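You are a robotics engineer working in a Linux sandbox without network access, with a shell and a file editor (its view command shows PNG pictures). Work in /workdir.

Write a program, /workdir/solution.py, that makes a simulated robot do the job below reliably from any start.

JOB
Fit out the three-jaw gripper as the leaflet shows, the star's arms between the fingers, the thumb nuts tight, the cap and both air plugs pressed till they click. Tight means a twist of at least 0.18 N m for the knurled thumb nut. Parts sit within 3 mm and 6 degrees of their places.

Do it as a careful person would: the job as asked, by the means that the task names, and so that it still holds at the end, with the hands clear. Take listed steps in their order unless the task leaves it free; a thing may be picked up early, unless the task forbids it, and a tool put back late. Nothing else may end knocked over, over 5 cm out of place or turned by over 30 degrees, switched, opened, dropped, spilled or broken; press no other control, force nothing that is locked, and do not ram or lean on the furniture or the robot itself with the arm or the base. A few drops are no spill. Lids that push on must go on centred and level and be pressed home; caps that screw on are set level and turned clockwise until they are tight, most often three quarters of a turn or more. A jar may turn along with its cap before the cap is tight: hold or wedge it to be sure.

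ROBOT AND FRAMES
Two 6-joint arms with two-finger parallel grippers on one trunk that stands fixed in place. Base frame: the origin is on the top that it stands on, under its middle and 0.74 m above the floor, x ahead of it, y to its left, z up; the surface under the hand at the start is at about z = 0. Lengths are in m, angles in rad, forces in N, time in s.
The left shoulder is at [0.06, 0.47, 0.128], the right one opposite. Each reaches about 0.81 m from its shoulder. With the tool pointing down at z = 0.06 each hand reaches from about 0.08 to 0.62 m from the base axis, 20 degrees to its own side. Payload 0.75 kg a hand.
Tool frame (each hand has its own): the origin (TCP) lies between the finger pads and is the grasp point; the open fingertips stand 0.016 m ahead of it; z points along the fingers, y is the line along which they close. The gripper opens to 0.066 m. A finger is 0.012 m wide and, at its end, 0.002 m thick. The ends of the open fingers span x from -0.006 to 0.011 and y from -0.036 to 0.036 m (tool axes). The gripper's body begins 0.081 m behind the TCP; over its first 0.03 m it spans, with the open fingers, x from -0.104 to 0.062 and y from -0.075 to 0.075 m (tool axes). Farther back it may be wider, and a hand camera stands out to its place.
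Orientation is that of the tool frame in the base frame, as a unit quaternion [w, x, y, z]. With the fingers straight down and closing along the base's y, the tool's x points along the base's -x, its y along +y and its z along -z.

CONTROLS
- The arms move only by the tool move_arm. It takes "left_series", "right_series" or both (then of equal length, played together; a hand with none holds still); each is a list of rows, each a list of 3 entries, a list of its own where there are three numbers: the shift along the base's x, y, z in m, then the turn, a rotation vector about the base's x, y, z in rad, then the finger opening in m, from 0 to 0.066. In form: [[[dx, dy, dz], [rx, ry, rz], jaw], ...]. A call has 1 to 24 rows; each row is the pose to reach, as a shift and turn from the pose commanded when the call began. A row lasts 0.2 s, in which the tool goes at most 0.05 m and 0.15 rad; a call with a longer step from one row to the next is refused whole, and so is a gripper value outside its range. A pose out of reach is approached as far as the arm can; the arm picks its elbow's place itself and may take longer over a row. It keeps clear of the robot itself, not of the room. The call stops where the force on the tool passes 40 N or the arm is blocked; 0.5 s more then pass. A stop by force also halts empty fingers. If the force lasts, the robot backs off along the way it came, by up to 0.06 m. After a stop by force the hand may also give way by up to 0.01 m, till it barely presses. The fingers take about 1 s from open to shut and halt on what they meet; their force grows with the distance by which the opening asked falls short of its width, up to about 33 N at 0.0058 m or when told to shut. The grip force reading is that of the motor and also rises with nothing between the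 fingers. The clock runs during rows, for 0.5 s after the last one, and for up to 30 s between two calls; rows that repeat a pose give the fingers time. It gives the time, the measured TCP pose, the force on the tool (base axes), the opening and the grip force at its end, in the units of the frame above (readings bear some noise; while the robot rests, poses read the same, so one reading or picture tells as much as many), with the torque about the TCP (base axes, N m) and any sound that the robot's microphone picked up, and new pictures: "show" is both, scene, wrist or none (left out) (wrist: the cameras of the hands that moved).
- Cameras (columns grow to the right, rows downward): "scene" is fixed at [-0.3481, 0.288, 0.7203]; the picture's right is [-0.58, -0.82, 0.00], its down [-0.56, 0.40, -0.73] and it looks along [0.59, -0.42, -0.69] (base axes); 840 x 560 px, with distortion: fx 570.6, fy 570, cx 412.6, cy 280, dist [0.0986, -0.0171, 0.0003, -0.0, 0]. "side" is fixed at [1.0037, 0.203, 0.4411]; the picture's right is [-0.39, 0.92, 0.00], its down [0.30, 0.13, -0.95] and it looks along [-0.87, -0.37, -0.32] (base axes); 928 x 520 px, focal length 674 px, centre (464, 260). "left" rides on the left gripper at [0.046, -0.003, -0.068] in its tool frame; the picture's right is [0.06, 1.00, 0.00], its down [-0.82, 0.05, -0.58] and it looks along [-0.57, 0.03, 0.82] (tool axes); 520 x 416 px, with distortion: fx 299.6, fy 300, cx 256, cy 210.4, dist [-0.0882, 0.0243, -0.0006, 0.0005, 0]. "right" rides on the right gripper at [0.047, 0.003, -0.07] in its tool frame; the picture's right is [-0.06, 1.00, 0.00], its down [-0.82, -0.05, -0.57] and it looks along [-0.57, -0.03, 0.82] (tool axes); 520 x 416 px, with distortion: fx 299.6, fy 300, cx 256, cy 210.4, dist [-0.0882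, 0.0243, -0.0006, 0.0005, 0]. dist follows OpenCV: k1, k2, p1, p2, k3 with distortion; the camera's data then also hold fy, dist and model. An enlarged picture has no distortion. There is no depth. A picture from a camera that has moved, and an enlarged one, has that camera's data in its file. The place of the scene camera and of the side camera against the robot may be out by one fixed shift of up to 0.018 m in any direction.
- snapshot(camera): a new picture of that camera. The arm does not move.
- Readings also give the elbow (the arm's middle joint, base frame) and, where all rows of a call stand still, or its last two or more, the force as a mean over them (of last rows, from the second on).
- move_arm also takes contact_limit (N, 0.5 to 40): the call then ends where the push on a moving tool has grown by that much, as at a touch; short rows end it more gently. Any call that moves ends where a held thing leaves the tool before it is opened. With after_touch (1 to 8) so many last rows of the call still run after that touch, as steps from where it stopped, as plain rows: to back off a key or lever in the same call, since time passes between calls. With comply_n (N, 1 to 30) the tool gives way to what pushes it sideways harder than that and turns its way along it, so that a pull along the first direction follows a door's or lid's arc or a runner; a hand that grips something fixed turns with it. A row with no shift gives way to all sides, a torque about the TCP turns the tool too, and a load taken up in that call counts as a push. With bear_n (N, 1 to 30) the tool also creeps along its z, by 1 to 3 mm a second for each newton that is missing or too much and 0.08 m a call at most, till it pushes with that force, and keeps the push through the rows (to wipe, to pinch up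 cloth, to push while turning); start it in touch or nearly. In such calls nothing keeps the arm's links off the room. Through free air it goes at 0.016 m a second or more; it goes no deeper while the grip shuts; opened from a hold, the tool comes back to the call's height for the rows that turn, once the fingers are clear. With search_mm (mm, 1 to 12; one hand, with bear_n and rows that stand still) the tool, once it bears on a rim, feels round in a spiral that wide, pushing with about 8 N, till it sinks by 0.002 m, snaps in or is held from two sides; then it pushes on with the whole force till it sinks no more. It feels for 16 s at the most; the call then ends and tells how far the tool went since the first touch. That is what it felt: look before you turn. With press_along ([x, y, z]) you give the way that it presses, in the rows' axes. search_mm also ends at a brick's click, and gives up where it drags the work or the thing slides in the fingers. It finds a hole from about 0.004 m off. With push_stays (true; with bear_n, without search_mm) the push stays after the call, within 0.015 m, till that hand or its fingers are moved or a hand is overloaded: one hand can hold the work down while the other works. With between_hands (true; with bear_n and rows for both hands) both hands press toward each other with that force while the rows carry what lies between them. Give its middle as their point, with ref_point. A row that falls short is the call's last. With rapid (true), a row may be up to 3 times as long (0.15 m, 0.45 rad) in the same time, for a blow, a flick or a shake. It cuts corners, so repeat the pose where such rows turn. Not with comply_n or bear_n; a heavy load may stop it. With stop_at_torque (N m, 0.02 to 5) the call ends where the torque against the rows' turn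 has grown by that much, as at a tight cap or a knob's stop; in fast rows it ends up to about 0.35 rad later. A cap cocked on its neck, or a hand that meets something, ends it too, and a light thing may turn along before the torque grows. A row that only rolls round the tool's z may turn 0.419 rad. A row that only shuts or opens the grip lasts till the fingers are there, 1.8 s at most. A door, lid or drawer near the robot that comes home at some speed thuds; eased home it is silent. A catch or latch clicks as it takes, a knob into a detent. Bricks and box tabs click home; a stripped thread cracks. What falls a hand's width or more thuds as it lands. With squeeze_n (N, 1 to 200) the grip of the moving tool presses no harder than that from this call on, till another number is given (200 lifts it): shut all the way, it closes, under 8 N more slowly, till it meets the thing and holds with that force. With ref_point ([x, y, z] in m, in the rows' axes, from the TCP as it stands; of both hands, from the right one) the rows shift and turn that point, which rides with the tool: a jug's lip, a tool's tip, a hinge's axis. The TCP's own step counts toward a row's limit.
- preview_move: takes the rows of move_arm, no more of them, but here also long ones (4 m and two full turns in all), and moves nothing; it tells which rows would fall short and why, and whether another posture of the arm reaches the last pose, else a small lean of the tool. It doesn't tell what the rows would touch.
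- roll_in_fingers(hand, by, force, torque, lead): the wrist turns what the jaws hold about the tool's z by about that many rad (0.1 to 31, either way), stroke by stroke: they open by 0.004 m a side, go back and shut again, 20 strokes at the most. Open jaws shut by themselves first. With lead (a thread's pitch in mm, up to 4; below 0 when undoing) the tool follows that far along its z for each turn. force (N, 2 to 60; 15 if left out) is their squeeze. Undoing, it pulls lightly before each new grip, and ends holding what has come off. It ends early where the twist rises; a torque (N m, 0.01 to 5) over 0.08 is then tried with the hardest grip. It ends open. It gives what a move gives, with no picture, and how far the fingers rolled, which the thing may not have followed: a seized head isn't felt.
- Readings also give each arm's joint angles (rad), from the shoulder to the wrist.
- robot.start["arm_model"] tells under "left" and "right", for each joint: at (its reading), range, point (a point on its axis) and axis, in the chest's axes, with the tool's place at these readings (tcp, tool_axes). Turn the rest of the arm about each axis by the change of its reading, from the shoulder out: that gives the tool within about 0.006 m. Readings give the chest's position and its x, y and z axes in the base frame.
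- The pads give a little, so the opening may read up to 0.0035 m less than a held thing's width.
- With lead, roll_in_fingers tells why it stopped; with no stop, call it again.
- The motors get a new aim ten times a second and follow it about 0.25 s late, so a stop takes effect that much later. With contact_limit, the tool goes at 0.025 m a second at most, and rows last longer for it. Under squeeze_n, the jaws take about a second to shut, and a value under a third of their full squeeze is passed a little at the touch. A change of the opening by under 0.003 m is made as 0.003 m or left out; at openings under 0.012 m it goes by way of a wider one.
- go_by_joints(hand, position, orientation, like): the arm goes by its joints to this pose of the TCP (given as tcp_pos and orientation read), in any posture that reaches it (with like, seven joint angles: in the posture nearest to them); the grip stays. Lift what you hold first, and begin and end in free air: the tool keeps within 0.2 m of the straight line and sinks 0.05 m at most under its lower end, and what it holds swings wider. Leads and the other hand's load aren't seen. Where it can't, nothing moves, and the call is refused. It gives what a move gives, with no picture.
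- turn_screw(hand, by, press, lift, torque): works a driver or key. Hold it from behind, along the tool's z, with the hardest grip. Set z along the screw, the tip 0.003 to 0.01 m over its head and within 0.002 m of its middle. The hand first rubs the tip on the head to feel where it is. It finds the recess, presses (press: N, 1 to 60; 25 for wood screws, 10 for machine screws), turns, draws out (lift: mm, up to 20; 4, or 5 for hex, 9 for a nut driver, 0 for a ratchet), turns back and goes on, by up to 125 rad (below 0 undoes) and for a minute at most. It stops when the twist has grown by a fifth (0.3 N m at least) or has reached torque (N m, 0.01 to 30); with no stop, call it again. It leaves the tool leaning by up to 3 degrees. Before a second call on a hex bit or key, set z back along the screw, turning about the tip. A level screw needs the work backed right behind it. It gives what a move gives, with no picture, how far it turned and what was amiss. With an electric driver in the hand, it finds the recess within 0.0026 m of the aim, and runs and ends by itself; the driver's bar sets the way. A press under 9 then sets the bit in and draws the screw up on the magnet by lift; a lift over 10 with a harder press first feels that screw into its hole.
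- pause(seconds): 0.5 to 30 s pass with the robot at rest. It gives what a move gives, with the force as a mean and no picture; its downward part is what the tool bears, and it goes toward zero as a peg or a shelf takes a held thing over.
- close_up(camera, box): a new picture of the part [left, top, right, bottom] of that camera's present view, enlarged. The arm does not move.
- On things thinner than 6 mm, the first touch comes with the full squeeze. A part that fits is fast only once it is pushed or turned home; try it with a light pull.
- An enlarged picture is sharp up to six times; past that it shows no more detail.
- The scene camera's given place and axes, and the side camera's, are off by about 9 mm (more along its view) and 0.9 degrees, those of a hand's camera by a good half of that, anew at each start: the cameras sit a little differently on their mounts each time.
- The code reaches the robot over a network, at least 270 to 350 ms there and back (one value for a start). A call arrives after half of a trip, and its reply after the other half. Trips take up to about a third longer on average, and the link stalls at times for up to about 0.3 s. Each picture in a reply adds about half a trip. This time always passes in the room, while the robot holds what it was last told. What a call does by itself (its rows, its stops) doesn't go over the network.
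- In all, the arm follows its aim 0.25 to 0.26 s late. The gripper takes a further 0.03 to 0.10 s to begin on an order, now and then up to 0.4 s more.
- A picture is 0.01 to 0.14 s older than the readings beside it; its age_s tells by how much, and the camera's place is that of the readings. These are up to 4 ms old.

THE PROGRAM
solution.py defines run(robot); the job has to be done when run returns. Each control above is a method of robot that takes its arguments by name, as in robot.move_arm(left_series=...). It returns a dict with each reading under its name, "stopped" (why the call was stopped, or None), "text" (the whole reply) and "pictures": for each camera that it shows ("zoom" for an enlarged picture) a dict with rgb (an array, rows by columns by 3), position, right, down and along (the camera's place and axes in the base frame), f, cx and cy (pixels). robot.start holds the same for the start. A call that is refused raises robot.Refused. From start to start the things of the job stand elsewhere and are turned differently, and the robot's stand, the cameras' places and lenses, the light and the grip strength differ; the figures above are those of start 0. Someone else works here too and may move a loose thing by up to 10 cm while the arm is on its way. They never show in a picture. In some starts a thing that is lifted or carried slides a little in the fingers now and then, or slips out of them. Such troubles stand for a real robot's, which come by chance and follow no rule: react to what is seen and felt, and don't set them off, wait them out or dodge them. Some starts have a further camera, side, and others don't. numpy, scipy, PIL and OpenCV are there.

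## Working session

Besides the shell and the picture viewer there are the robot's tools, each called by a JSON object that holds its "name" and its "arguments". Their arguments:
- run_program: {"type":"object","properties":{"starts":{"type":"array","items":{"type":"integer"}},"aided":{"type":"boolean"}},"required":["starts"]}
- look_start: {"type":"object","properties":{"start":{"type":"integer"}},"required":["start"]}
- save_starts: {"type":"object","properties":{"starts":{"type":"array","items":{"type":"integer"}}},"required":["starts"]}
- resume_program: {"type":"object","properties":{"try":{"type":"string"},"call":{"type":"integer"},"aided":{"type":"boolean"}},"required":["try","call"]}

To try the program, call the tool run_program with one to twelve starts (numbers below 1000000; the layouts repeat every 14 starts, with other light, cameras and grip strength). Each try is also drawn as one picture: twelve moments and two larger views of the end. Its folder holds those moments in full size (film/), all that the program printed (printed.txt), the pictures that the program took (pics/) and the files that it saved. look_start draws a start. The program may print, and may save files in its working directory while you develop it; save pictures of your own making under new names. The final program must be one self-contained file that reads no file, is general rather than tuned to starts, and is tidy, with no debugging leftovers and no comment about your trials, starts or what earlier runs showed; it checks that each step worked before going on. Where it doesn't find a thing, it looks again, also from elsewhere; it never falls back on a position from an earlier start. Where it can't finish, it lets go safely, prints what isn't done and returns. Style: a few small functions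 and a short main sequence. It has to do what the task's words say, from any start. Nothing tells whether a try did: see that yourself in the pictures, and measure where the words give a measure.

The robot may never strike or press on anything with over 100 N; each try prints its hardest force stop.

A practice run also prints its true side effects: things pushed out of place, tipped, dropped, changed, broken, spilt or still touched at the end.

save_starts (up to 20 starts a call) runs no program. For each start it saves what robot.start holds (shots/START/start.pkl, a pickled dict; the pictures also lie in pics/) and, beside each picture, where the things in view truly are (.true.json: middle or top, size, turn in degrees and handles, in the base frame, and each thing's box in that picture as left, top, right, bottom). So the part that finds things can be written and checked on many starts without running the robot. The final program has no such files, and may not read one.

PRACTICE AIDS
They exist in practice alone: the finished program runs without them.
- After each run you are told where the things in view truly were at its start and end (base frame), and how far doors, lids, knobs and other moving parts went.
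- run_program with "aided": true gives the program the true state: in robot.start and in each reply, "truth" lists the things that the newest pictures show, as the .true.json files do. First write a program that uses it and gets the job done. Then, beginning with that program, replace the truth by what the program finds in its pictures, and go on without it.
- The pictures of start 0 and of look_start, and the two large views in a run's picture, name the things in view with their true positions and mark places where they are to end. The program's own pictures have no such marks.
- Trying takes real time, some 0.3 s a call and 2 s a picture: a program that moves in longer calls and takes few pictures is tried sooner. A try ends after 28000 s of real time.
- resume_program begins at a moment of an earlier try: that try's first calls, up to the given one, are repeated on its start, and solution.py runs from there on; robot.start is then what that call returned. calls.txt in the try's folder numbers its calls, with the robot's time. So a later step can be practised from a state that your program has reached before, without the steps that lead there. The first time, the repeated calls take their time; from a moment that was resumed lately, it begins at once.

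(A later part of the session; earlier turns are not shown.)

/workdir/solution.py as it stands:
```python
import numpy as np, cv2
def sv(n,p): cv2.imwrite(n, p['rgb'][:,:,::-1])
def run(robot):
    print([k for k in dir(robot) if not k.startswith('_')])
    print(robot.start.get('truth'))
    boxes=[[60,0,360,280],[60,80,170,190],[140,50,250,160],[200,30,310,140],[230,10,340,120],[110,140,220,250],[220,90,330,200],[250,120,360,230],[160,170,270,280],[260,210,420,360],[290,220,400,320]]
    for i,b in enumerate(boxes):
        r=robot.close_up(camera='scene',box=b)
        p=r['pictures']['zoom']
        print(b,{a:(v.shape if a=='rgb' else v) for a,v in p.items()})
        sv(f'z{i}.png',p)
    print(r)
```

View /workdir/tmp/a.png

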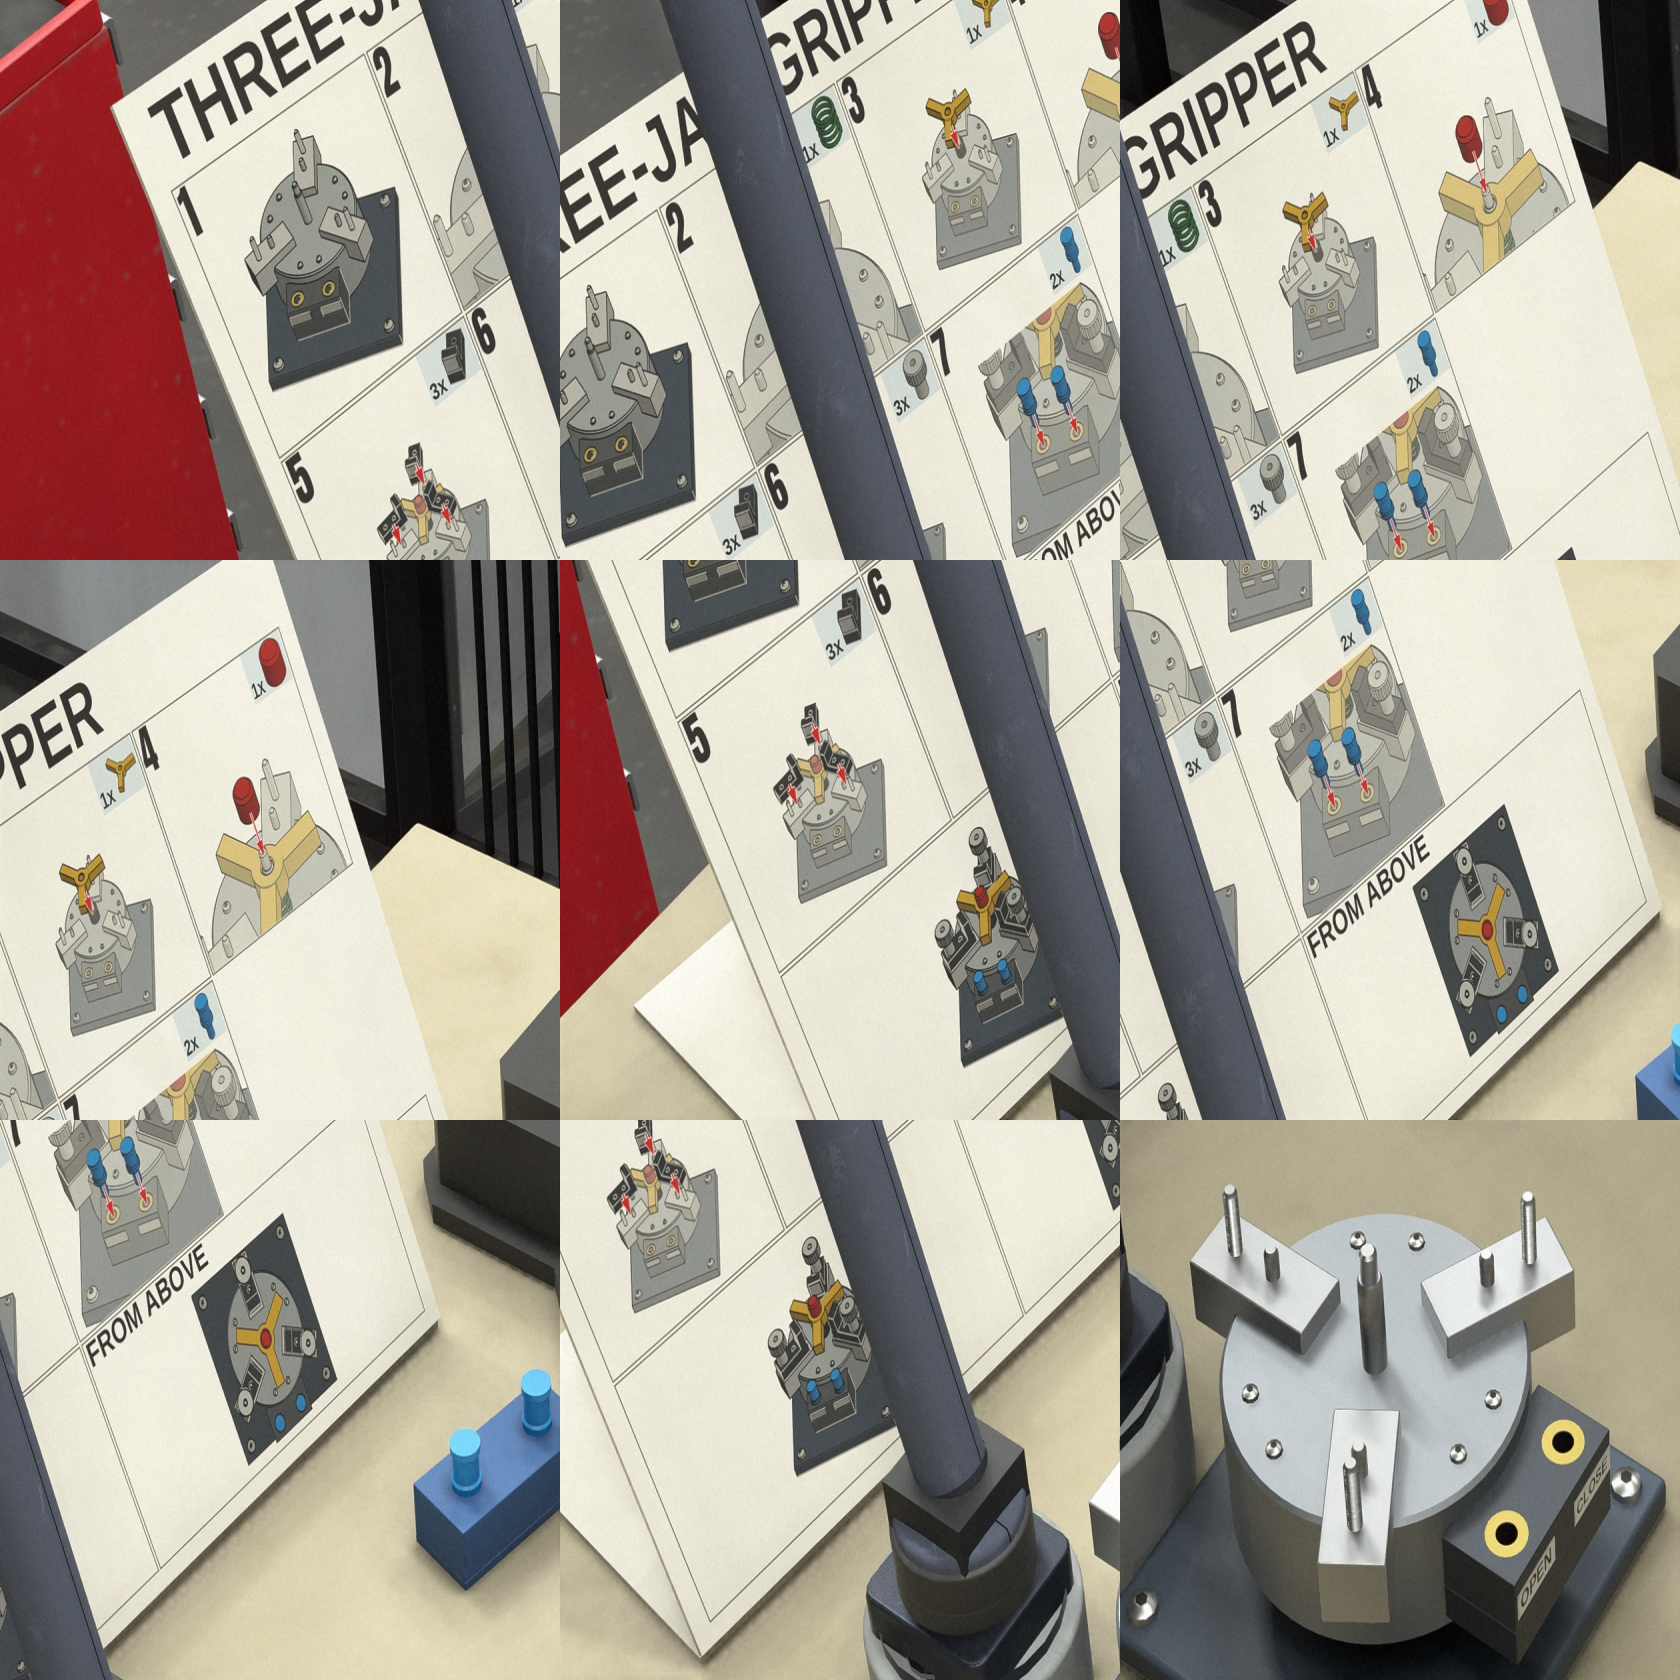

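View /workdir/runs/002_start4/film.png

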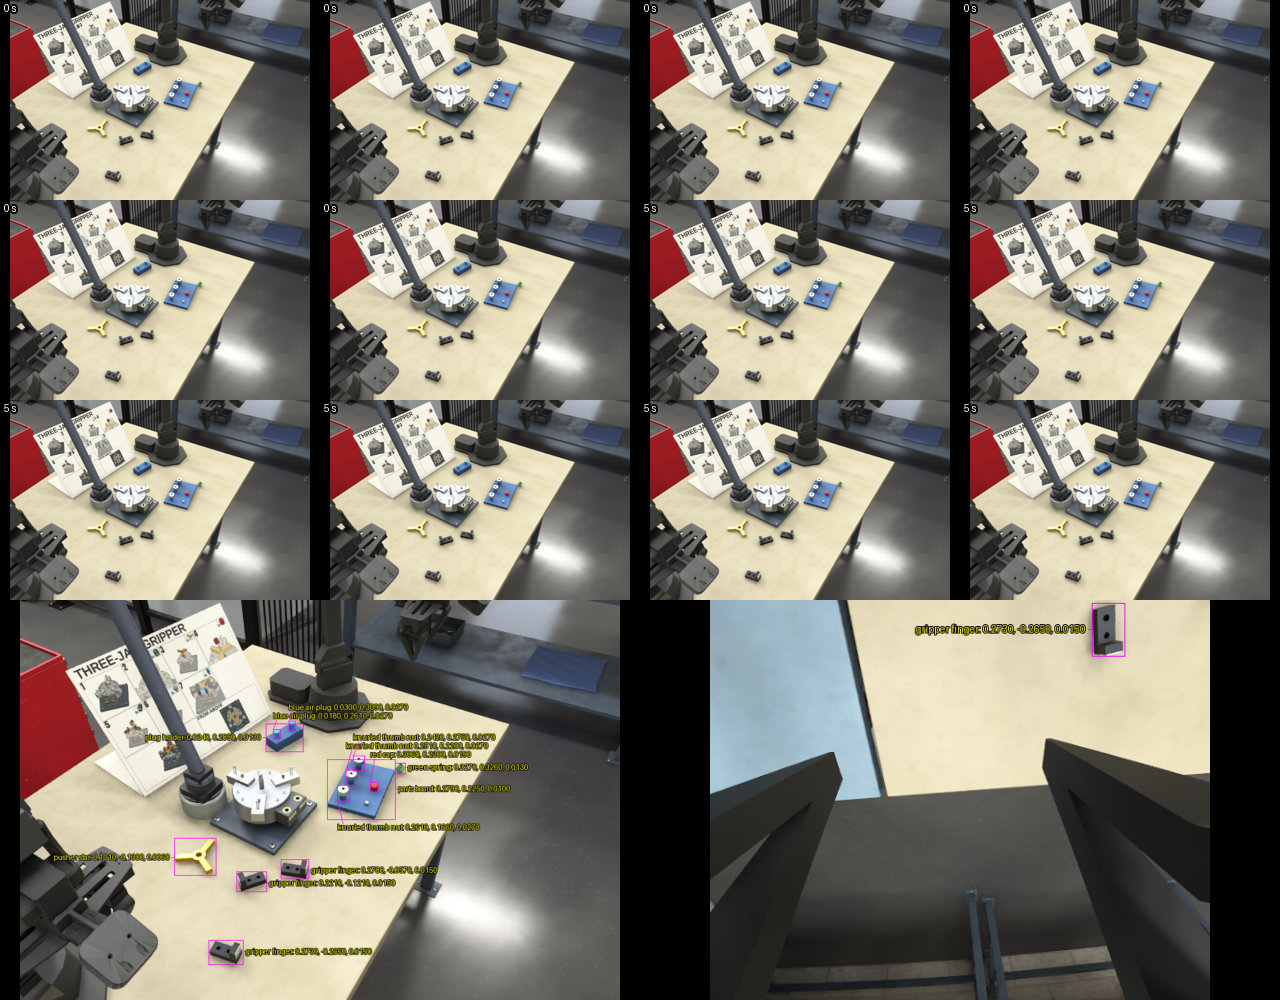

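```bash
cd /workdir; mkdir -p dev; cat > dev/lib0.py <<'E'
import numpy as np, cv2, pickle, time
from scipy.spatial.transform import Rotation as Rot
np.set_printoptions(precision=4,suppress=True,linewidth=200)
LOG=[]
def quatR(q): return Rot.from_quat([q[1],q[2],q[3],q[0]]).as_matrix()
DOWN=np.diag([-1.,1,-1])
def Rz(a): return Rot.from_rotvec([0,0,a]).as_matrix()
def down(yaw): return Rz(yaw)@DOWN
def rv(R): return Rot.from_matrix(R).as_rotvec()
def project(c,P):
    d=np.atleast_2d(P)-c['position']; x=d@c['right']; y=d@c['down']; z=d@c['along']; x=x/z;y=y/z
    if 'dist' in c:
        k1,k2,p1,p2,k3=c['dist']; r=x*x+y*y; s=1+r*(k1+r*(k2+r*k3))
        x,y=x*s+2*p1*x*y+p2*(r+2*x*x), y*s+p1*(r+2*y*y)+2*p2*x*y
    return np.c_[c['f']*x+c['cx'],c.get('fy',c['f'])*y+c['cy']]
class Dev:
    def __init__(s,robot):
        s.r=robot; s.last=dict(robot.start); s.n=0
    def call(s,name,tag='',**k):
        r=getattr(s.r,name)(**k); s.n+=1
        s.last.update({a:b for a,b in r.items() if a!='pictures'})
        LOG.append(dict(n=s.n,name=name,tag=tag,args=k,r={a:(b if a!='pictures' else {c:{u:v for u,v in p.items() if u!='rgb'} for c,p in b.items()}) for a,b in r.items()}))
        for c,p in r.get('pictures',{}).items():
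            if tag: pickle.dump(dict(pic=p,state={a:b for a,b in s.last.items() if a not in('pictures',)}),open(f'{tag}_{c}.pkl','wb'))
        return r
    def pose(s,h): return np.array(s.last[h+'_tcp_pos']),quatR(s.last[h+'_orientation'])
    def rel(s,h,d,w=(0,0,0),jaw=None,step=0.04,hold=0,tag='',**k):
        jaw=s.jaw[h] if jaw is None else jaw; s.jaw[h]=jaw
        d=np.array(d,float);w=np.array(w,float)
        n=int(max(1,np.ceil(np.linalg.norm(d)/step),np.ceil(np.linalg.norm(w)/0.14)))
        rows=[[(d*i/n).tolist(),(w*i/n).tolist(),jaw] for i in range(1,n+1)]
        rows+=[rows[-1]]*hold
        return s.call('move_arm',tag,**{h+'_series':rows},**k)
    jaw={'left':0.066,'right':0.066}
    def go(s,h,p,R=None,it=1,**k):
        for i in range(it):
            p0,R0=s.pose(h)
            r=s.rel(h,np.array(p)-p0,(0,0,0) if R is None else rv(R@R0.T),**k)
        p0,R0=s.pose(h)
        print(s.n,'go',h,np.array(p),'err mm',(p0-p)*1e3,'deg',None if R is None else np.degrees(rv(R0@R.T)).round(2),r['stopped'])
        return r
    def save(s): pickle.dump(LOG,open('log.pkl','wb'))
E
cat > dev/e1.py <<'E'
def run(robot):
    import os; print(os.getcwd(), os.path.exists('/workdir/dev'))
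    d=Dev(robot)
    r=d.go('left',[0.2,0.1,0.25],down(-1.3)); print(r['text'])
    d.go('left',[0.17,0.07,0.2],down(-1.3),it=2)
    d.call('snapshot','a0',camera='left')
    d.call('close_up','a0z',camera='left',box=[130,0,390,208])
    d.go('left',[0.15,0.02,0.15],down(-1.3),it=3)
    d.call('snapshot','a1',camera='left')
    d.call('close_up','a1z',camera='left',box=[130,0,390,208])
    d.call('close_up','a1y',camera='left',box=[0,0,520,416])
    d.call('close_up','a1x',camera='left',box=[200,100,300,150])
    for ax in range(3):
        for st in [1,1,1,1,1,1,-1,-1,-1,-1,-1,-1,-1,-1,-1,-1,3,3,-3,1]:
            p0,R0=d.pose('left'); v=np.zeros(3); v[ax]=st*1e-3
            r=d.rel('left',v); p1,R1=d.pose('left')
            print(d.n,ax,st,(p1-p0)*1e3,np.degrees(rv(R1@R0.T)).round(2),r['left_contact_force'],r['time'])
    r=d.rel('left',[0,0,0],jaw=0.02); print(r['text'])
    d.call('snapshot','a2',camera='left')
    r=d.rel('left',[0,0,0],jaw=0.0); print(r['text'])
    d.call('snapshot','a3',camera='left')
    d.save()
E
cat dev/lib0.py dev/e1.py > solution.py
```

```text
(no output)
```

{"name": "run_program", "arguments": {"starts": [4]}}

```text
start 4: the program ran to its end; ended at 74 s after 76 calls; force stops 0; side effects: none; picture: runs/003_start4/film.png
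truly, at the start (base frame, m): green spring middle [0.327, 0.326, 0.013], turned -147.0 degrees; pusher star middle [0.101, -0.13, 0.006], turned 66.0 degrees; gripper finger middle [0.278, -0.057, 0.015], turned -160.0 degrees; gripper finger middle [0.221, -0.121, 0.015], turned 54.0 degrees; gripper finger middle [0.273, -0.265, 0.015], turned -169.0 degrees; red cap middle [0.306, 0.23, 0.019], turned -170.0 degrees; knurled thumb nut middle [0.261, 0.166, 0.027], turned -170.0 degrees; knurled thumb nut middle [0.251, 0.22, 0.027], turned -170.0 degrees; knurled thumb nut middle [0.242, 0.275, 0.027], turned -170.0 degrees; blue air plug middle [0.018, 0.261, 0.027], turned 166.0 degrees; blue air plug middle [0.03, 0.309, 0.027], turned 166.0 degrees; parts board middle [0.279, 0.225, 0.01], turned 100.0 degrees; plug holder middle [0.024, 0.285, 0.013], turned 76.0 degrees
truly, at the end (base frame, m): green spring middle [0.327, 0.326, 0.013], turned -147.0 degrees; pusher star middle [0.101, -0.13, 0.006], turned 66.0 degrees; gripper finger middle [0.278, -0.057, 0.015], turned -160.0 degrees; gripper finger middle [0.221, -0.121, 0.015], turned 54.0 degrees; gripper finger middle [0.273, -0.265, 0.015], turned -169.0 degrees; red cap middle [0.306, 0.23, 0.019], turned -170.0 degrees; knurled thumb nut middle [0.261, 0.166, 0.027], turned -170.0 degrees; knurled thumb nut middle [0.251, 0.22, 0.027], turned -170.0 degrees; knurled thumb nut middle [0.242, 0.275, 0.027], turned -170.0 degrees; blue air plug middle [0.018, 0.261, 0.027], turned 166.0 degrees; blue air plug middle [0.03, 0.309, 0.027], turned 166.0 degrees; parts board middle [0.279, 0.225, 0.01], turned 100.0 degrees; plug holder middle [0.024, 0.285, 0.013], turned 76.0 degrees; leaflet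 middle [-0.194, 0.165, 0.133], turned 82.0 degrees
.] [0.2, 0.6, 0.3] 59.5
62 2 -1 [ 0.  -0.3  0. ] [-0.09  0.07  0.  ] [0.2, -0.8, 1.4] 60.5
63 2 -1 [ 0.3 -0.6 -0.1] [-0.25  0.05  0.  ] [0.3, -3.3, 3.5] 61.5
64 2 -1 [ 0.  -0.8 -0.4] [-0.16 -0.02  0.  ] [1.0, -7.4, 3.7] 62.5
65 2 -1 [ 0.1  0.3 -1.3] [0. 0. 0.] [2.1, -6.0, 5.0] 63.5
66 2 -1 [ 0.   0.1 -0.2] [ 0.09 -0.07  0.  ] [0.6, -6.8, 3.3] 64.5
67 2 -1 [-0.3  0.4 -1.6] [0. 0. 0.] [1.5, -6.8, 4.0] 65.5
68 2 -1 [ 0.  -0.1 -0.5] [0. 0. 0.] [1.8, -6.5, 4.5] 66.5
69 2 3 [-0.1  0.4 -0.2] [0. 0. 0.] [-0.2, -0.8, -1.1] 67.5
70 2 3 [-0.1  1.5  0.2] [ 0.48  0.07 -0.  ] [-0.4, 4.7, -3.6] 68.5
71 2 -3 [ 0.1 -0.4  0.2] [-0.07 -0.09 -0.  ] [0.7, -3.0, 1.4] 69.5
72 2 1 [ 0.  -0.1  0. ] [0. 0. 0.] [-0.4, 2.1, -0.5] 70.5
time: 72.1
left_tcp_pos: [0.1517, 0.018, 0.1439]
left_orientation: [-0.002, 0.605, 0.796, -0.001]
left_contact_force: [-0.3, -0.8, -0.8]
left_mean force: [0.05, 0.45, -0.29]
left_wrist_torque: [0.13, 0.04, 0.06]
left_finger_gap: 0.0194
left_grasp_force: 0.0
left_joint angles: [1.368, 0.374, 0.0, 1.339, 0.005, 1.433, 0.066]
left_elbow: [0.0929, 0.3089, 0.386]
right_tcp_pos: [0.3007, -0.4701, 0.3255]
right_orientation: [-0.004, -0.003, 1.0, -0.002]
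right_contact_force: [-0.4, 0.1, 0.5]
right_mean force: [-0.24, -0.27, 0.23]
right_wrist_torque: [-0.02, 0.01, -0.03]
right_finger_gap: 0.0661
right_grasp_force: 0.0
right_joint angles: [0.002, -0.335, 0.0, 1.587, -0.005, 1.899, -0.003]
right_elbow: [0.018, -0.47, 0.4309]
left joints allow a turn about the tool's z of: [2.967, -2.967]
chest position: [-0.0001, -0.0, 0.1281]
chest axes: [[1.0, 0.0, 0.0], [0.0, 1.0, 0.0], [0.0, 0.0, 1.0]]
time: 73.9
left_tcp_pos: [0.1518, 0.0179, 0.144]
left_orientation: [-0.002, 0.605, 0.796, -0.001]
left_contact_force: [-0.2, -1.1, -0.4]
left_mean force: [-0.05, -0.16, 0.04]
left_wrist_torque: [0.12, 0.0, -0.01]
left_finger_gap: 0.0
left_grasp_force: 25.7
left_joint angles: [1.368, 0.374, 0.0, 1.339, 0.005, 1.433, 0.066]
left_elbow: [0.0929, 0.3089, 0.386]
right_tcp_pos: [0.3007, -0.4701, 0.3255]
right_orientation: [-0.004, -0.003, 1.0, -0.002]
right_contact_force: [-0.7, 0.0, -0.1]
right_mean force: [-0.12, -0.31, 0.02]
right_wrist_torque: [0.01, -0.03, 0.02]
right_finger_gap: 0.0661
right_grasp_force: 0.1
right_joint angles: [0.002, -0.335, 0.0, 1.587, -0.005, 1.899, -0.003]
right_elbow: [0.018, -0.47, 0.4309]
left joints allow a turn about the tool's z of: [2.967, -2.967]
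chest position: [-0.0001, -0.0, 0.1281]
chest axes: [[1.0, 0.0, 0.0], [0.0, 1.0, 0.0], [0.0, 0.0, 1.0]]
```

```bash
cd /workdir; cat runs/003*/printed.txt | cut -c1-200; ls runs/003*
```

```text
/workdir/runs/003_start4 True
1 go left [0.2  0.1  0.25] err mm [-0.5  3.2 -1.2] deg [0.03 0.41 0.74] None
time: 2.7
left_tcp_pos: [0.1995, 0.1032, 0.2488]
left_orientation: [-0.003, 0.6, 0.8, -0.002]
left_contact_force: [-4.0, 9.9, -5.1]
left_wrist_torque: [0.23, 0.08, 0.03]
left_finger_gap: 0.0661
left_grasp_force: 0.0
left_joint angles: [1.204, 0.119, 0.0, 1.353, 0.007, 1.676, -0.086]
left_elbow: [0.0941, 0.3821, 0.4189]
right_tcp_pos: [0.3007, -0.4699, 0.3257]
right_orientation: [-0.004, -0.002, 1.0, -0.002]
right_contact_force: [0.3, -0.5, 1.3]
right_wrist_torque: [0.08, 0.02, 0.02]
right_finger_gap: 0.0661
right_grasp_force: 0.1
right_joint angles: [0.002, -0.335, 0.0, 1.585, -0.003, 1.901, -0.003]
right_elbow: [0.018, -0.47, 0.4309]
left joints allow a turn about the tool's z of: [2.967, -3.142]
chest position: [-0.0001, -0.0, 0.1281]
chest axes: [[1.0, 0.0, 0.0], [0.0, 1.0, 0.0], [0.0, 0.0, 1.0]]
3 go left [0.17 0.07 0.2 ] err mm [-1.3 -2.3 -1.9] deg [-0.07 -0.09  0.01] None
8 go left [0.15 0.02 0.15] err mm [-0.6 -2.4 -0.4] deg [-0.21 -0.27  0.01] None
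13 0 1 [ 1.1 -0.4  0.2] [0. 0. 0.] [-0.7, 7.3, -1.4] 11.7
14 0 1 [ 1.9  0.5 -0.2] [0. 0. 0.] [-0.5, 3.5, 1.5] 12.7
15 0 1 [1.6 0.2 0.2] [0. 0. 0.] [-0.3, 3.5, 0.4] 13.7
16 0 1 [ 0.7  0.3 -0.1] [0. 0. 0.] [-2.1, 4.9, -0.5] 14.7
17 0 1 [ 0.9 -0.1 -0.4] [-0.16 -0.02 -0.  ] [-1.7, 6.0, 0.0] 15.6
18 0 1 [ 1.3  0.  -0.2] [0.16 0.02 0.  ] [-2.8, 11.7, -2.5] 16.6
19 0 -1 [ 0.1 -0.2  0.2] [-0.16 -0.02 -0.  ] [-2.7, 10.9, -2.7] 17.6
20 0 -1 [ 0.  -0.3  0. ] [0. 0. 0.] [-1.3, 7.5, -0.5] 18.6
21 0 -1 [-1.5 -0.3 -0.1] [0. 0. 0.] [0.9, -1.2, 2.3] 19.6
22 0 -1 [-0.8  0.  -0.2] [0. 0. 0.] [0.5, -1.6, 2.4] 20.6
23 0 -1 [-0.6 -0.2 -0.1] [0.16 0.02 0.  ] [1.7, -2.5, 2.4] 21.6
24 0 -1 [-0.4  0.  -0.2] [0. 0. 0.] [1.2, -1.7, 2.4] 22.6
25 0 -1 [-1.8 -0.1 -0.2] [0. 0. 0.] [1.0, -0.1, 2.6] 23.6
26 0 -1 [-0.8 -0.3  0. ] [0. 0. 0.] [0.6, -3.6, 4.4] 24.6
27 0 -1 [-0.9 -0.1 -0.5] [ 0.07  0.09 -0.  ] [0.8, -1.9, 1.1] 25.6
28 0 -1 [-0.8  0.  -0.2] [0. 0. 0.] [-0.2, -1.4, 2.2] 26.6
29 0 3 [ 0.1  0.1 -0.1] [0. 0. 0.] [-0.8, 3.3, 0.7] 27.6
30 0 3 [2.4 0.5 0.1] [0. 0. 0.] [-1.5, 6.0, -1.4] 28.6
31 0 -3 [-0.3 -0.2  0. ] [0. 0. 0.] [0.5, 1.5, 0.6] 29.6
32 0 1 [-0.1  0.   0. ] [0. 0. 0.] [-0.8, 7.3, -2.0] 30.6
33 1 1 [ 0.1 -0.1  0.1] [0. 0. 0.] [-0.7, 1.0, -0.2] 31.6
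34 1 1 [-0.2  0.7 -1.3] [0.16 0.02 0.  ] [1.4, -7.6, 4.1] 32.6
35 1 1 [-0.1  0.3 -0.5] [0. 0. 0.] [3.1, -7.5, 3.1] 33.6
36 1 1 [-0.7  2.  -4.2] [0.37 0.3  0.  ] [1.6, -10.1, 2.8] 34.7
37 1 1 [ 0.9  0.9 -1.6] [0.14 0.18 0.  ] [1.1, -12.2, 2.8] 35.6
38 1 1 [ 0.   0.3 -0.2] [0.07 0.09 0.  ] [1.9, -11.5, 3.2] 36.6
39 1 -1 [ 0.1  0.6 -0.4] [0. 0. 0.] [1.8, -7.2, 1.3] 37.6
40 1 -1 [0.  0.1 0.1] [0. 0. 0.] [0.8, -2.3, -1.8] 38.6
41 1 -1 [ 0.1 -0.1  0.2] [0. 0. 0.] [-1.5, 5.7, -3.4] 39.6
42 1 -1 [ 0.2 -1.3  1.7] [-0.23 -0.11  0.  ] [-1.6, 7.9, -4.7] 40.6
43 1 -1 [ 0.3 -1.5  2.4] [-0.39 -0.14  0.  ] [-1.8, 9.7, -3.9] 41.6
44 1 -1 [ 0.  -0.7  1.4] [-0.16 -0.02  0.  ] [-2.3, 10.4, -4.2] 42.6
45 1 -1 [ 0.4 -1.2  2.7] [-0.23 -0.11  0.  ] [-2.5, 11.6, -4.8] 43.6
46 1 -1 [-0.2 -0.4  0.3] [-0.18  0.14 -0.  ] [-2.9, 12.5, -4.4] 44.6
47 1 -1 [ 0.3 -0.6  0.1] [0. 0. 0.] [-1.5, 13.6, -2.5] 45.6
48 1 -1 [-0.1 -0.5 -0.5] [0. 0. 0.] [-1.8, 12.9, -3.3] 46.6
49 1 3 [ 0.  -0.5  0.4] [0. 0. 0.] [0.2, -4.2, 3.2] 47.6
50 1 3 [-0.4  2.3 -3.7] [ 0.48  0.07 -0.  ] [2.2, -8.5, 4.0] 48.6
51 1 -3 [ 0.   0.1 -0.3] [0. 0. 0.] [-2.4, 10.5, -3.7] 49.6
52 1 1 [ 0.  -0.2  0.2] [0. 0. 0.] [-1.5, 7.0, -2.3] 50.6
53 2 1 [ 0.  -0.2  0.2] [-0.07 -0.09  0.  ] [-1.0, 6.4, -2.2] 51.6
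54 2 1 [-0.1  0.1  0.2] [ 0.07  0.09 -0.  ] [-1.5, 7.5, -4.0] 52.6
55 2 1 [-0.2  0.2  0.7] [ 0.16  0.02 -0.  ] [-1.6, 9.4, -4.0] 53.6
56 2 1 [0.  0.  0.3] [0. 0. 0.] [-1.3, 8.9, -4.0] 54.6
57 2 1 [-0.3  0.5  0.7] [ 0.09 -0.07 -0.  ] [-1.3, 7.6, -4.7] 55.6
58 2 1 [-0.1  0.   0.4] [0. 0. 0.] [-1.2, 7.6, -3.7] 56.6
59 2 -1 [ 0.3 -0.1  0.3] [0. 0. 0.] [-0.5, 6.5, -3.9] 57.5
60 2 -1 [ 0.  -0.1  0.1] [0. 0. 0.] [0.3, -3.8, 0.8] 58.5
61 2 -1 [0. 0. 0.] [0. 0. 0.] [0.2, 0.6, 0.3] 59.5
62 2 -1 [ 0.  -0.3  0. ] [-0.09  0.07  0.  ] [0.2, -0.8, 1.4] 60.5
63 2 -1 [ 0.3 -0.6 -0.1] [-0.25  0.05  0.  ] [0.3, -3.3, 3.5] 61.5
64 2 -1 [ 0.  -0.8 -0.4] [-0.16 -0.02  0.  ] [1.0, -7.4, 3.7] 62.5
65 2 -1 [ 0.1  0.3 -1.3] [0. 0. 0.] [2.1, -6.0, 5.0] 63.5
66 2 -1 [ 0.   0.1 -0.2] [ 0.09 -0.07  0.  ] [0.6, -6.8, 3.3] 64.5
67 2 -1 [-0.3  0.4 -1.6] [0. 0. 0.] [1.5, -6.8, 4.0] 65.5
68 2 -1 [ 0.  -0.1 -0.5] [0. 0. 0.] [1.8, -6.5, 4.5] 66.5
69 2 3 [-0.1  0.4 -0.2] [0. 0. 0.] [-0.2, -0.8, -1.1] 67.5
70 2 3 [-0.1  1.5  0.2] [ 0.48  0.07 -0.  ] [-0.4, 4.7, -3.6] 68.5
71 2 -3 [ 0.1 -0.4  0.2] [-0.07 -0.09 -0.  ] [0.7, -3.0, 1.4] 69.5
72 2 1 [ 0.  -0.1  0. ] [0. 0. 0.] [-0.4, 2.1, -0.5] 70.5
time: 72.1
left_tcp_pos: [0.1517, 0.018, 0.1439]
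left_orientation: [-0.002, 0.605, 0.796, -0.001]
left_contact_force: [-0.3, -0.8, -0.8]
left_mean force: [0.05, 0.45, -0.29]
left_wrist_torque: [0.13, 0.04, 0.06]
left_finger_gap: 0.0194
left_grasp_force: 0.0
left_joint angles: [1.368, 0.374, 0.0, 1.339, 0.005, 1.433, 0.066]
left_elbow: [0.0929, 0.3089, 0.386]
right_tcp_pos: [0.3007, -0.4701, 0.3255]
right_orientation: [-0.004, -0.003, 1.0, -0.002]
right_contact_force: [-0.4, 0.1, 0.5]
right_mean force: [-0.24, -0.27, 0.23]
right_wrist_torque: [-0.02, 0.01, -0.03]
right_finger_gap: 0.0661
right_grasp_force: 0.0
right_joint angles: [0.002, -0.335, 0.0, 1.587, -0.005, 1.899, -0.003]
right_elbow: [0.018, -0.47, 0.4309]
left joints allow a turn about the tool's z of: [2.967, -2.967]
chest position: [-0.0001, -0.0, 0.1281]
chest axes: [[1.0, 0.0, 0.0], [0.0, 1.0, 0.0], [0.0, 0.0, 1.0]]
time: 73.9
left_tcp_pos: [0.1518, 0.0179, 0.144]
left_orientation: [-0.002, 0.605, 0.796, -0.001]
left_contact_force: [-0.2, -1.1, -0.4]
left_mean force: [-0.05, -0.16, 0.04]
left_wrist_torque: [0.12, 0.0, -0.01]
left_finger_gap: 0.0
left_grasp_force: 25.7
left_joint angles: [1.368, 0.374, 0.0, 1.339, 0.005, 1.433, 0.066]
left_elbow: [0.0929, 0.3089, 0.386]
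right_tcp_pos: [0.3007, -0.4701, 0.3255]
right_orientation: [-0.004, -0.003, 1.0, -0.002]
right_contact_force: [-0.7, 0.0, -0.1]
right_mean force: [-0.12, -0.31, 0.02]
right_wrist_torque: [0.01, -0.03, 0.02]
right_finger_gap: 0.0661
right_grasp_force: 0.1
right_joint angles: [0.002, -0.335, 0.0, 1.587, -0.005, 1.899, -0.003]
right_elbow: [0.018, -0.47, 0.4309]
left joints allow a turn about the tool's z of: [2.967, -2.967]
chest position: [-0.0001, -0.0, 0.1281]
chest axes: [[1.0, 0.0, 0.0], [0.0, 1.0, 0.0], [0.0, 0.0, 1.0]]
a0_left.pkl
a0z_zoom.pkl
a1_left.pkl
a1x_zoom.pkl
a1y_zoom.pkl
a1z_zoom.pkl
a2_left.pkl
a3_left.pkl
calls.txt
film
film.png
log.pkl
pics
printed.txt
solution.py
```

```bash
cd /workdir; cat > dev/mont.py <<'E'
import sys,pickle,cv2,numpy as np,os
def load(f):
    if f.endswith('.pkl'): return pickle.load(open(f,'rb'))['pic']['rgb'][:,:,::-1].copy()
    return cv2.imread(f)
def mont(ims,cols,w,out='tmp/a.png',names=None):
    h=max(int(i.shape[0]*w/i.shape[1]) for i in ims); h=min(h,int(w*1.2))
    T=[]
    for k,i in enumerate(ims):
        s=min(w/i.shape[1],h/i.shape[0]); j=cv2.resize(i,None,fx=s,fy=s,interpolation=cv2.INTER_AREA if s<1 else cv2.INTER_CUBIC)[:h,:w]
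        t=np.zeros((h,w,3),np.uint8); t[:j.shape[0],:j.shape[1]]=j
        if names: cv2.putText(t,names[k],(3,14),0,0.45,(0,0,0),3); cv2.putText(t,names[k],(3,14),0,0.45,(0,255,255),1)
        T.append(t)
    while len(T)%cols: T.append(np.zeros_like(T[0]))
    cv2.imwrite(out,np.vstack([np.hstack(T[i:i+cols]) for i in range(0,len(T),cols)]))
if __name__=='__main__':
    cols,w=int(sys.argv[1]),int(sys.argv[2]); fs=sys.argv[3:]
    ims=[load(f) for f in fs]
    mont(ims,cols,w,names=[os.path.basename(f)[:-4] for f in fs])
E
cd runs/003*; python3 -c "
import pickle,glob
for f in sorted(glob.glob('a*.pkl')):
    p=pickle.load(open(f,'rb'))['pic']; print(f,p['rgb'].shape,p['f'],p['cx'],p['cy'])
"; cd ../..; R=runs/003_start4; python3 dev/mont.py 3 520 $R/a0_left.pkl $R/a1_left.pkl $R/a1y_zoom.pkl $R/a1z_zoom.pkl $R/a2_left.pkl $R/a3_left.pkl
```

```text
a0_left.pkl (416, 520, 3) 299.6 256.0 210.4
a0z_zoom.pkl (417, 520, 3) 568.1 252.0 420.8
a1_left.pkl (416, 520, 3) 299.6 256.0 210.4
a1x_zoom.pkl (417, 520, 3) 1536.7 291.4 650.7
a1y_zoom.pkl (417, 520, 3) 276.5 256.3 210.5
a1z_zoom.pkl (417, 520, 3) 568.1 252.0 420.8
a2_left.pkl (416, 520, 3) 299.6 256.0 210.4
a3_left.pkl (416, 520, 3) 299.6 256.0 210.4
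```

View /workdir/tmp/a.png

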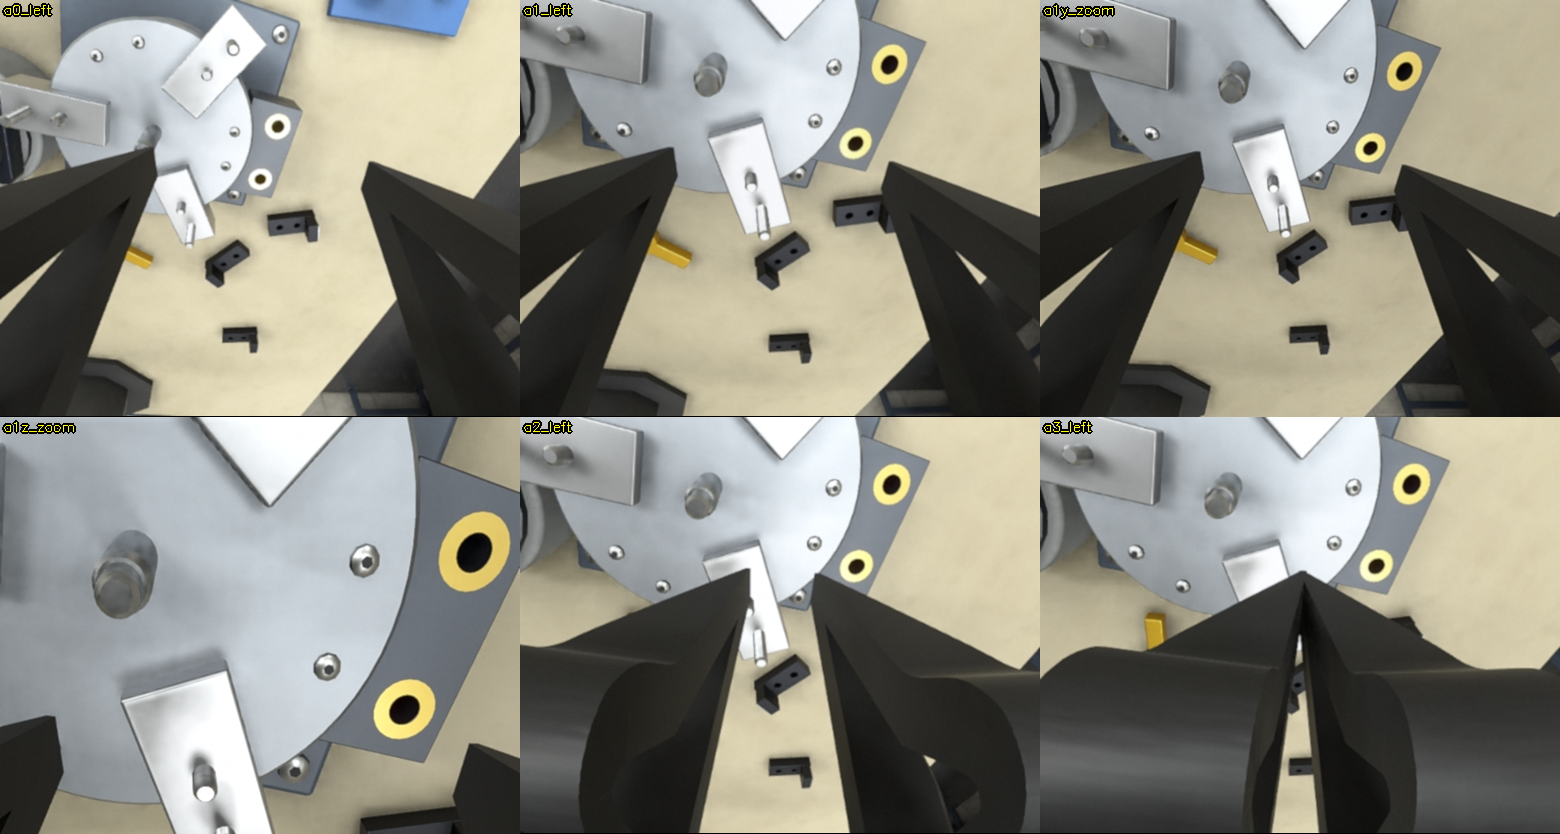

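```bash
cd /workdir; sed -i "s/        print(s.n,'go'/        out(s.n,'go'/" dev/lib0.py; cat >> dev/lib0.py <<'E'
_O=None
def out(*a):
    global _O
    if _O is None: _O=open('out.txt','w')
    print(*a,file=_O,flush=True)
def zoom_at(d,h,P,size,tag):
    """close-up about world point P (as read)"""
    p,R=d.pose(h); c=d.cam[h]
    cam=dict(c); cam['position']=p+R@c['t']
    for k in('right','down','along'): cam[k]=R@c['_'+k]
    u=project(cam,P)[0]; w=size; hh=size*0.8
    l=np.clip(u[0]-w/2,0,520-w); t=np.clip(u[1]-hh/2,0,416-hh)
    return d.call('close_up',tag,camera=h,box=[int(l),int(t),int(l+w),int(t+hh)])
def mounts(d):
    d.cam={}
    for h in('left','right'):
        c={k:v for k,v in d.r.start['pictures'][h].items() if k!='rgb'}; p,R=d.pose(h)
        c['t']=R.T@(c['position']-p)
        for k in('right','down','along'): c['_'+k]=R.T@c[k]
        d.cam[h]=c
def Ry(a): return Rot.from_rotvec([0,a,0]).as_matrix()
def Rx(a): return Rot.from_rotvec([a,0,0]).as_matrix()
E
python3 - <<'E'
import pickle,numpy as np,cv2
exec(open('dev/lib0.py').read())
def ray(c,u):
    x=np.array([(u[0]-c['cx'])/c['f'],(u[1]-c['cy'])/c.get('fy',c['f'])]); v=x[0]*np.array(c['right'])+x[1]*np.array(c['down'])+c['along']; return v/np.linalg.norm(v)
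import json
c=json.load(open('runs/002_start4/pics/011_zoom.json')); print(c, cv2.imread('runs/002_start4/z10.png').shape)
im=cv2.imread('runs/002_start4/z10.png'); H,W=im.shape[:2]
u=np.array([(1368-1120)/560*W,(1252-1120)/560*H])
a=pickle.load(open('runs/003_start4/a1z_zoom.pkl','rb'))['pic']
v=[122,590-417]
A=np.zeros((3,3));b=np.zeros(3)
for cc,uu in((c,u),(a,v)):
    r=ray(cc,uu);M=np.eye(3)-np.outer(r,r);A+=M;b+=M@np.array(cc['position'])
print(np.linalg.solve(A,b))
for z in (0.08,0.09,0.1): r=ray(c,u); print(c['position']+r*(z-c['position'][2])/r[2])
E
```

```text
{'position': [0.6492, -0.5869, 0.8384], 'right': [0.8496, 0.5274, 0.0], 'down': [0.3687, -0.5939, -0.7151], 'along': [-0.3771, 0.6076, -0.699], 'f': 4104.3, 'cx': 800.0, 'cy': 338.3, 'age_s': 0.045} (564, 840, 3)
[0.1249 0.0385 0.1251]
[0.0956 0.079  0.08  ]
[0.1029 0.0702 0.09  ]
[0.1102 0.0614 0.1   ]
```

```bash
cd /workdir; cat > dev/e2.py <<'E'
def run(robot):
    d=Dev(robot); mounts(d)
    C=np.array([0.112,0.055,0.07])
    d.call('close_up','s0',camera='scene',box=[270,210,420,330])
    u=project(robot.start['pictures']['side'],C)[0]
    d.call('close_up','s1',camera='side',box=[int(u[0]-80),int(u[1]-50),int(u[0]+80),int(u[1]+50)])
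    # preview near the pole
    for h,yaws in(('left',(-1.57,0,-3.0)),):
        d.go(h,[0.2,0.1,0.22],down(-1.3))
        p,R=d.pose(h)
        for yaw in yaws:
            for x in (0.10,0.08,0.06,0.04):
                r=robot.preview_move(left_series=[[(np.array([x,0.0,0.12])-p).tolist(),rv(down(yaw)@R.T).tolist(),0.03]])
                out('preview',yaw,x,r['text'][:400])
    k=0
    for h,y0 in(('left',-1.3),('right',1.3)):
        for yaw,tilt,dist,off in[(0,0,0.13,0.02),(0,0,0.2,0.02),(0,0.4,0.15,0),(0,0.6,0.25,0),(0.7,0,0.15,0.02),(1.3,0,0.15,0.02),(1.3,0.3,0.2,0.02),(0.7,-0.3,0.14,0.03),(0,-0.4,0.14,0.03),(-0.5,0,0.18,0.04),(0,0,0.3,0.04)]:
            s=1 if h=='left' else -1
            R=down(y0+s*yaw)@Ry(tilt)
            ray=np.array([-0.33,0,0.94])
            p=C+[off,0,0]-R@(d.cam[h]['t']+ray*(dist+0.03))
            n=np.linalg.norm(p[:2])
            if n<0.145: p[:2]*=0.145/n
            d.go(h,p,R)
            d.call('snapshot',f'c{k:02d}',camera=h); 
            if dist>0.17: zoom_at(d,h,C,300,f'cz{k:02d}')
            k+=1
        if h=='left':
            d.go(h,[0.25,0.2,0.2],down(-1.0))
            for nm,P in(('nut',[0.261,0.166,0.03]),('cap',[0.306,0.23,0.02]),('spring',[0.327,0.326,0.013]),('plug',[0.03,0.309,0.035])):
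                P=np.array(P)
                for j,tilt in enumerate((0,-0.5)):
                    yaw=np.arctan2(P[1]-0.47,P[0]-0.06)
                    R=down(yaw)@Ry(tilt)
                    p=P-R@np.array([0,0,0.06])
                    if j==0: d.go(h,p+[0,0,0.06],R)
                    d.go(h,p,R,it=2)
                    d.call('snapshot',f'{nm}{j}',camera=h); zoom_at(d,h,P,170,f'{nm}z{j}')
                d.rel(h,[0,0,0.08])
            d.go(h,[0.3,0.4,0.25],down(0))
        else:
            d.go(h,[0.25,-0.15,0.2],down(1.0))
            for nm,P in(('star',[0.101,-0.13,0.01]),('fa',[0.221,-0.121,0.015]),('fb',[0.273,-0.265,0.015])):
                P=np.array(P)
                for j,tilt in enumerate((0,-0.5)):
                    yaw=np.arctan2(P[1]+0.47,P[0]-0.06)
                    R=down(yaw)@Ry(tilt)
                    p=P-R@np.array([0,0,0.07])
                    if j==0: d.go(h,p+[0,0,0.06],R)
                    d.go(h,p,R,it=2)
                    d.call('snapshot',f'{nm}{j}',camera=h); zoom_at(d,h,P,220,f'{nm}z{j}')
                d.rel(h,[0,0,0.08])
    d.save()
E
cat dev/lib0.py dev/e2.py > solution.py
```

```text
(no output)
```

{"name": "run_program", "arguments": {"starts": [4]}}

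```text
start 4: the program ran to its end; ended at 133 s after 142 calls; force stops 0; side effects: none; picture: runs/004_start4/film.png
truly, at the start (base frame, m): green spring middle [0.327, 0.326, 0.013], turned -147.0 degrees; pusher star middle [0.101, -0.13, 0.006], turned 66.0 degrees; gripper finger middle [0.278, -0.057, 0.015], turned -160.0 degrees; gripper finger middle [0.221, -0.121, 0.015], turned 54.0 degrees; gripper finger middle [0.273, -0.265, 0.015], turned -169.0 degrees; red cap middle [0.306, 0.23, 0.019], turned -170.0 degrees; knurled thumb nut middle [0.261, 0.166, 0.027], turned -170.0 degrees; knurled thumb nut middle [0.251, 0.22, 0.027], turned -170.0 degrees; knurled thumb nut middle [0.242, 0.275, 0.027], turned -170.0 degrees; blue air plug middle [0.018, 0.261, 0.027], turned 166.0 degrees; blue air plug middle [0.03, 0.309, 0.027], turned 166.0 degrees; parts board middle [0.279, 0.225, 0.01], turned 100.0 degrees; plug holder middle [0.024, 0.285, 0.013], turned 76.0 degrees
truly, at the end (base frame, m): green spring middle [0.327, 0.326, 0.013], turned -147.0 degrees; pusher star middle [0.101, -0.13, 0.006], turned 66.0 degrees; gripper finger middle [0.278, -0.057, 0.015], turned -160.0 degrees; gripper finger middle [0.221, -0.121, 0.015], turned 54.0 degrees; gripper finger middle [0.273, -0.265, 0.015], turned -169.0 degrees; red cap middle [0.306, 0.23, 0.019], turned -170.0 degrees; knurled thumb nut middle [0.261, 0.166, 0.027], turned -170.0 degrees; knurled thumb nut middle [0.251, 0.221, 0.027], turned -169.0 degrees; knurled thumb nut middle [0.242, 0.275, 0.027], turned -170.0 degrees; blue air plug middle [0.018, 0.261, 0.027], turned 166.0 degrees; blue air plug middle [0.03, 0.309, 0.027], turned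 166.0 degrees; parts board middle [0.279, 0.225, 0.01], turned 100.0 degrees; plug holder middle [0.024, 0.285, 0.013], turned 76.0 degrees
```

```bash
cd /workdir; grep -A1 preview runs/004*/out.txt | cut -c1-300; grep -v None runs/004*/out.txt | grep go | cut -c1-300; R=runs/004_start4; python3 dev/mont.py 6 280 $R/c[0-9]*.pkl $R/s[01]*.pkl
```

```text
preview -1.57 0.1 every row is in reach
preview -1.57 0.08 every row is in reach
preview -1.57 0.06 every row is in reach
preview -1.57 0.04 left hand would fall short: row 1 (row 1: the arm would meet the robot's body; short by 0.021 m and 0.035 rad; no clear posture reaches the last pose from here)
preview 0 0.1 every row is in reach
preview 0 0.08 every row is in reach
preview 0 0.06 every row is in reach
preview 0 0.04 left hand would fall short: row 1 (row 1: the arm would meet the robot's body; short by 0.008 m and 0.052 rad; no clear posture reaches the last pose from here; it does with the tool turned by [-0.192, 0.192, 0.0] rad about the base axes)
preview -3.0 0.1 every row is in reach
preview -3.0 0.08 left hand would fall short: row 1 (row 1: the arm would meet the robot's body; short by 0.003 m and 0.035 rad; no clear posture reaches the last pose from here; it does with the tool turned by [0.262, 0.035, 0.0] rad about the base axes)
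preview -3.0 0.06 left hand would fall short: row 1 (row 1: the arm would meet the robot's body; short by 0.021 m and 0.175 rad; no clear posture reaches the last pose from here; it does with the tool turned by [0.262, 0.035, 0.0] rad about the base axes)
preview -3.0 0.04 left hand would fall short: row 1 (row 1: the arm would meet the robot's body; short by 0.038 m and 0.314 rad; no clear posture reaches the last pose from here; it does with the tool turned by [-0.419, 0.314, 0.0] rad about the base axes)
4 go left [0.1335 0.0619 0.151 ] err mm [0.1695 0.096  5.9436] deg [-1.05 -0.06 -0.24] None
```

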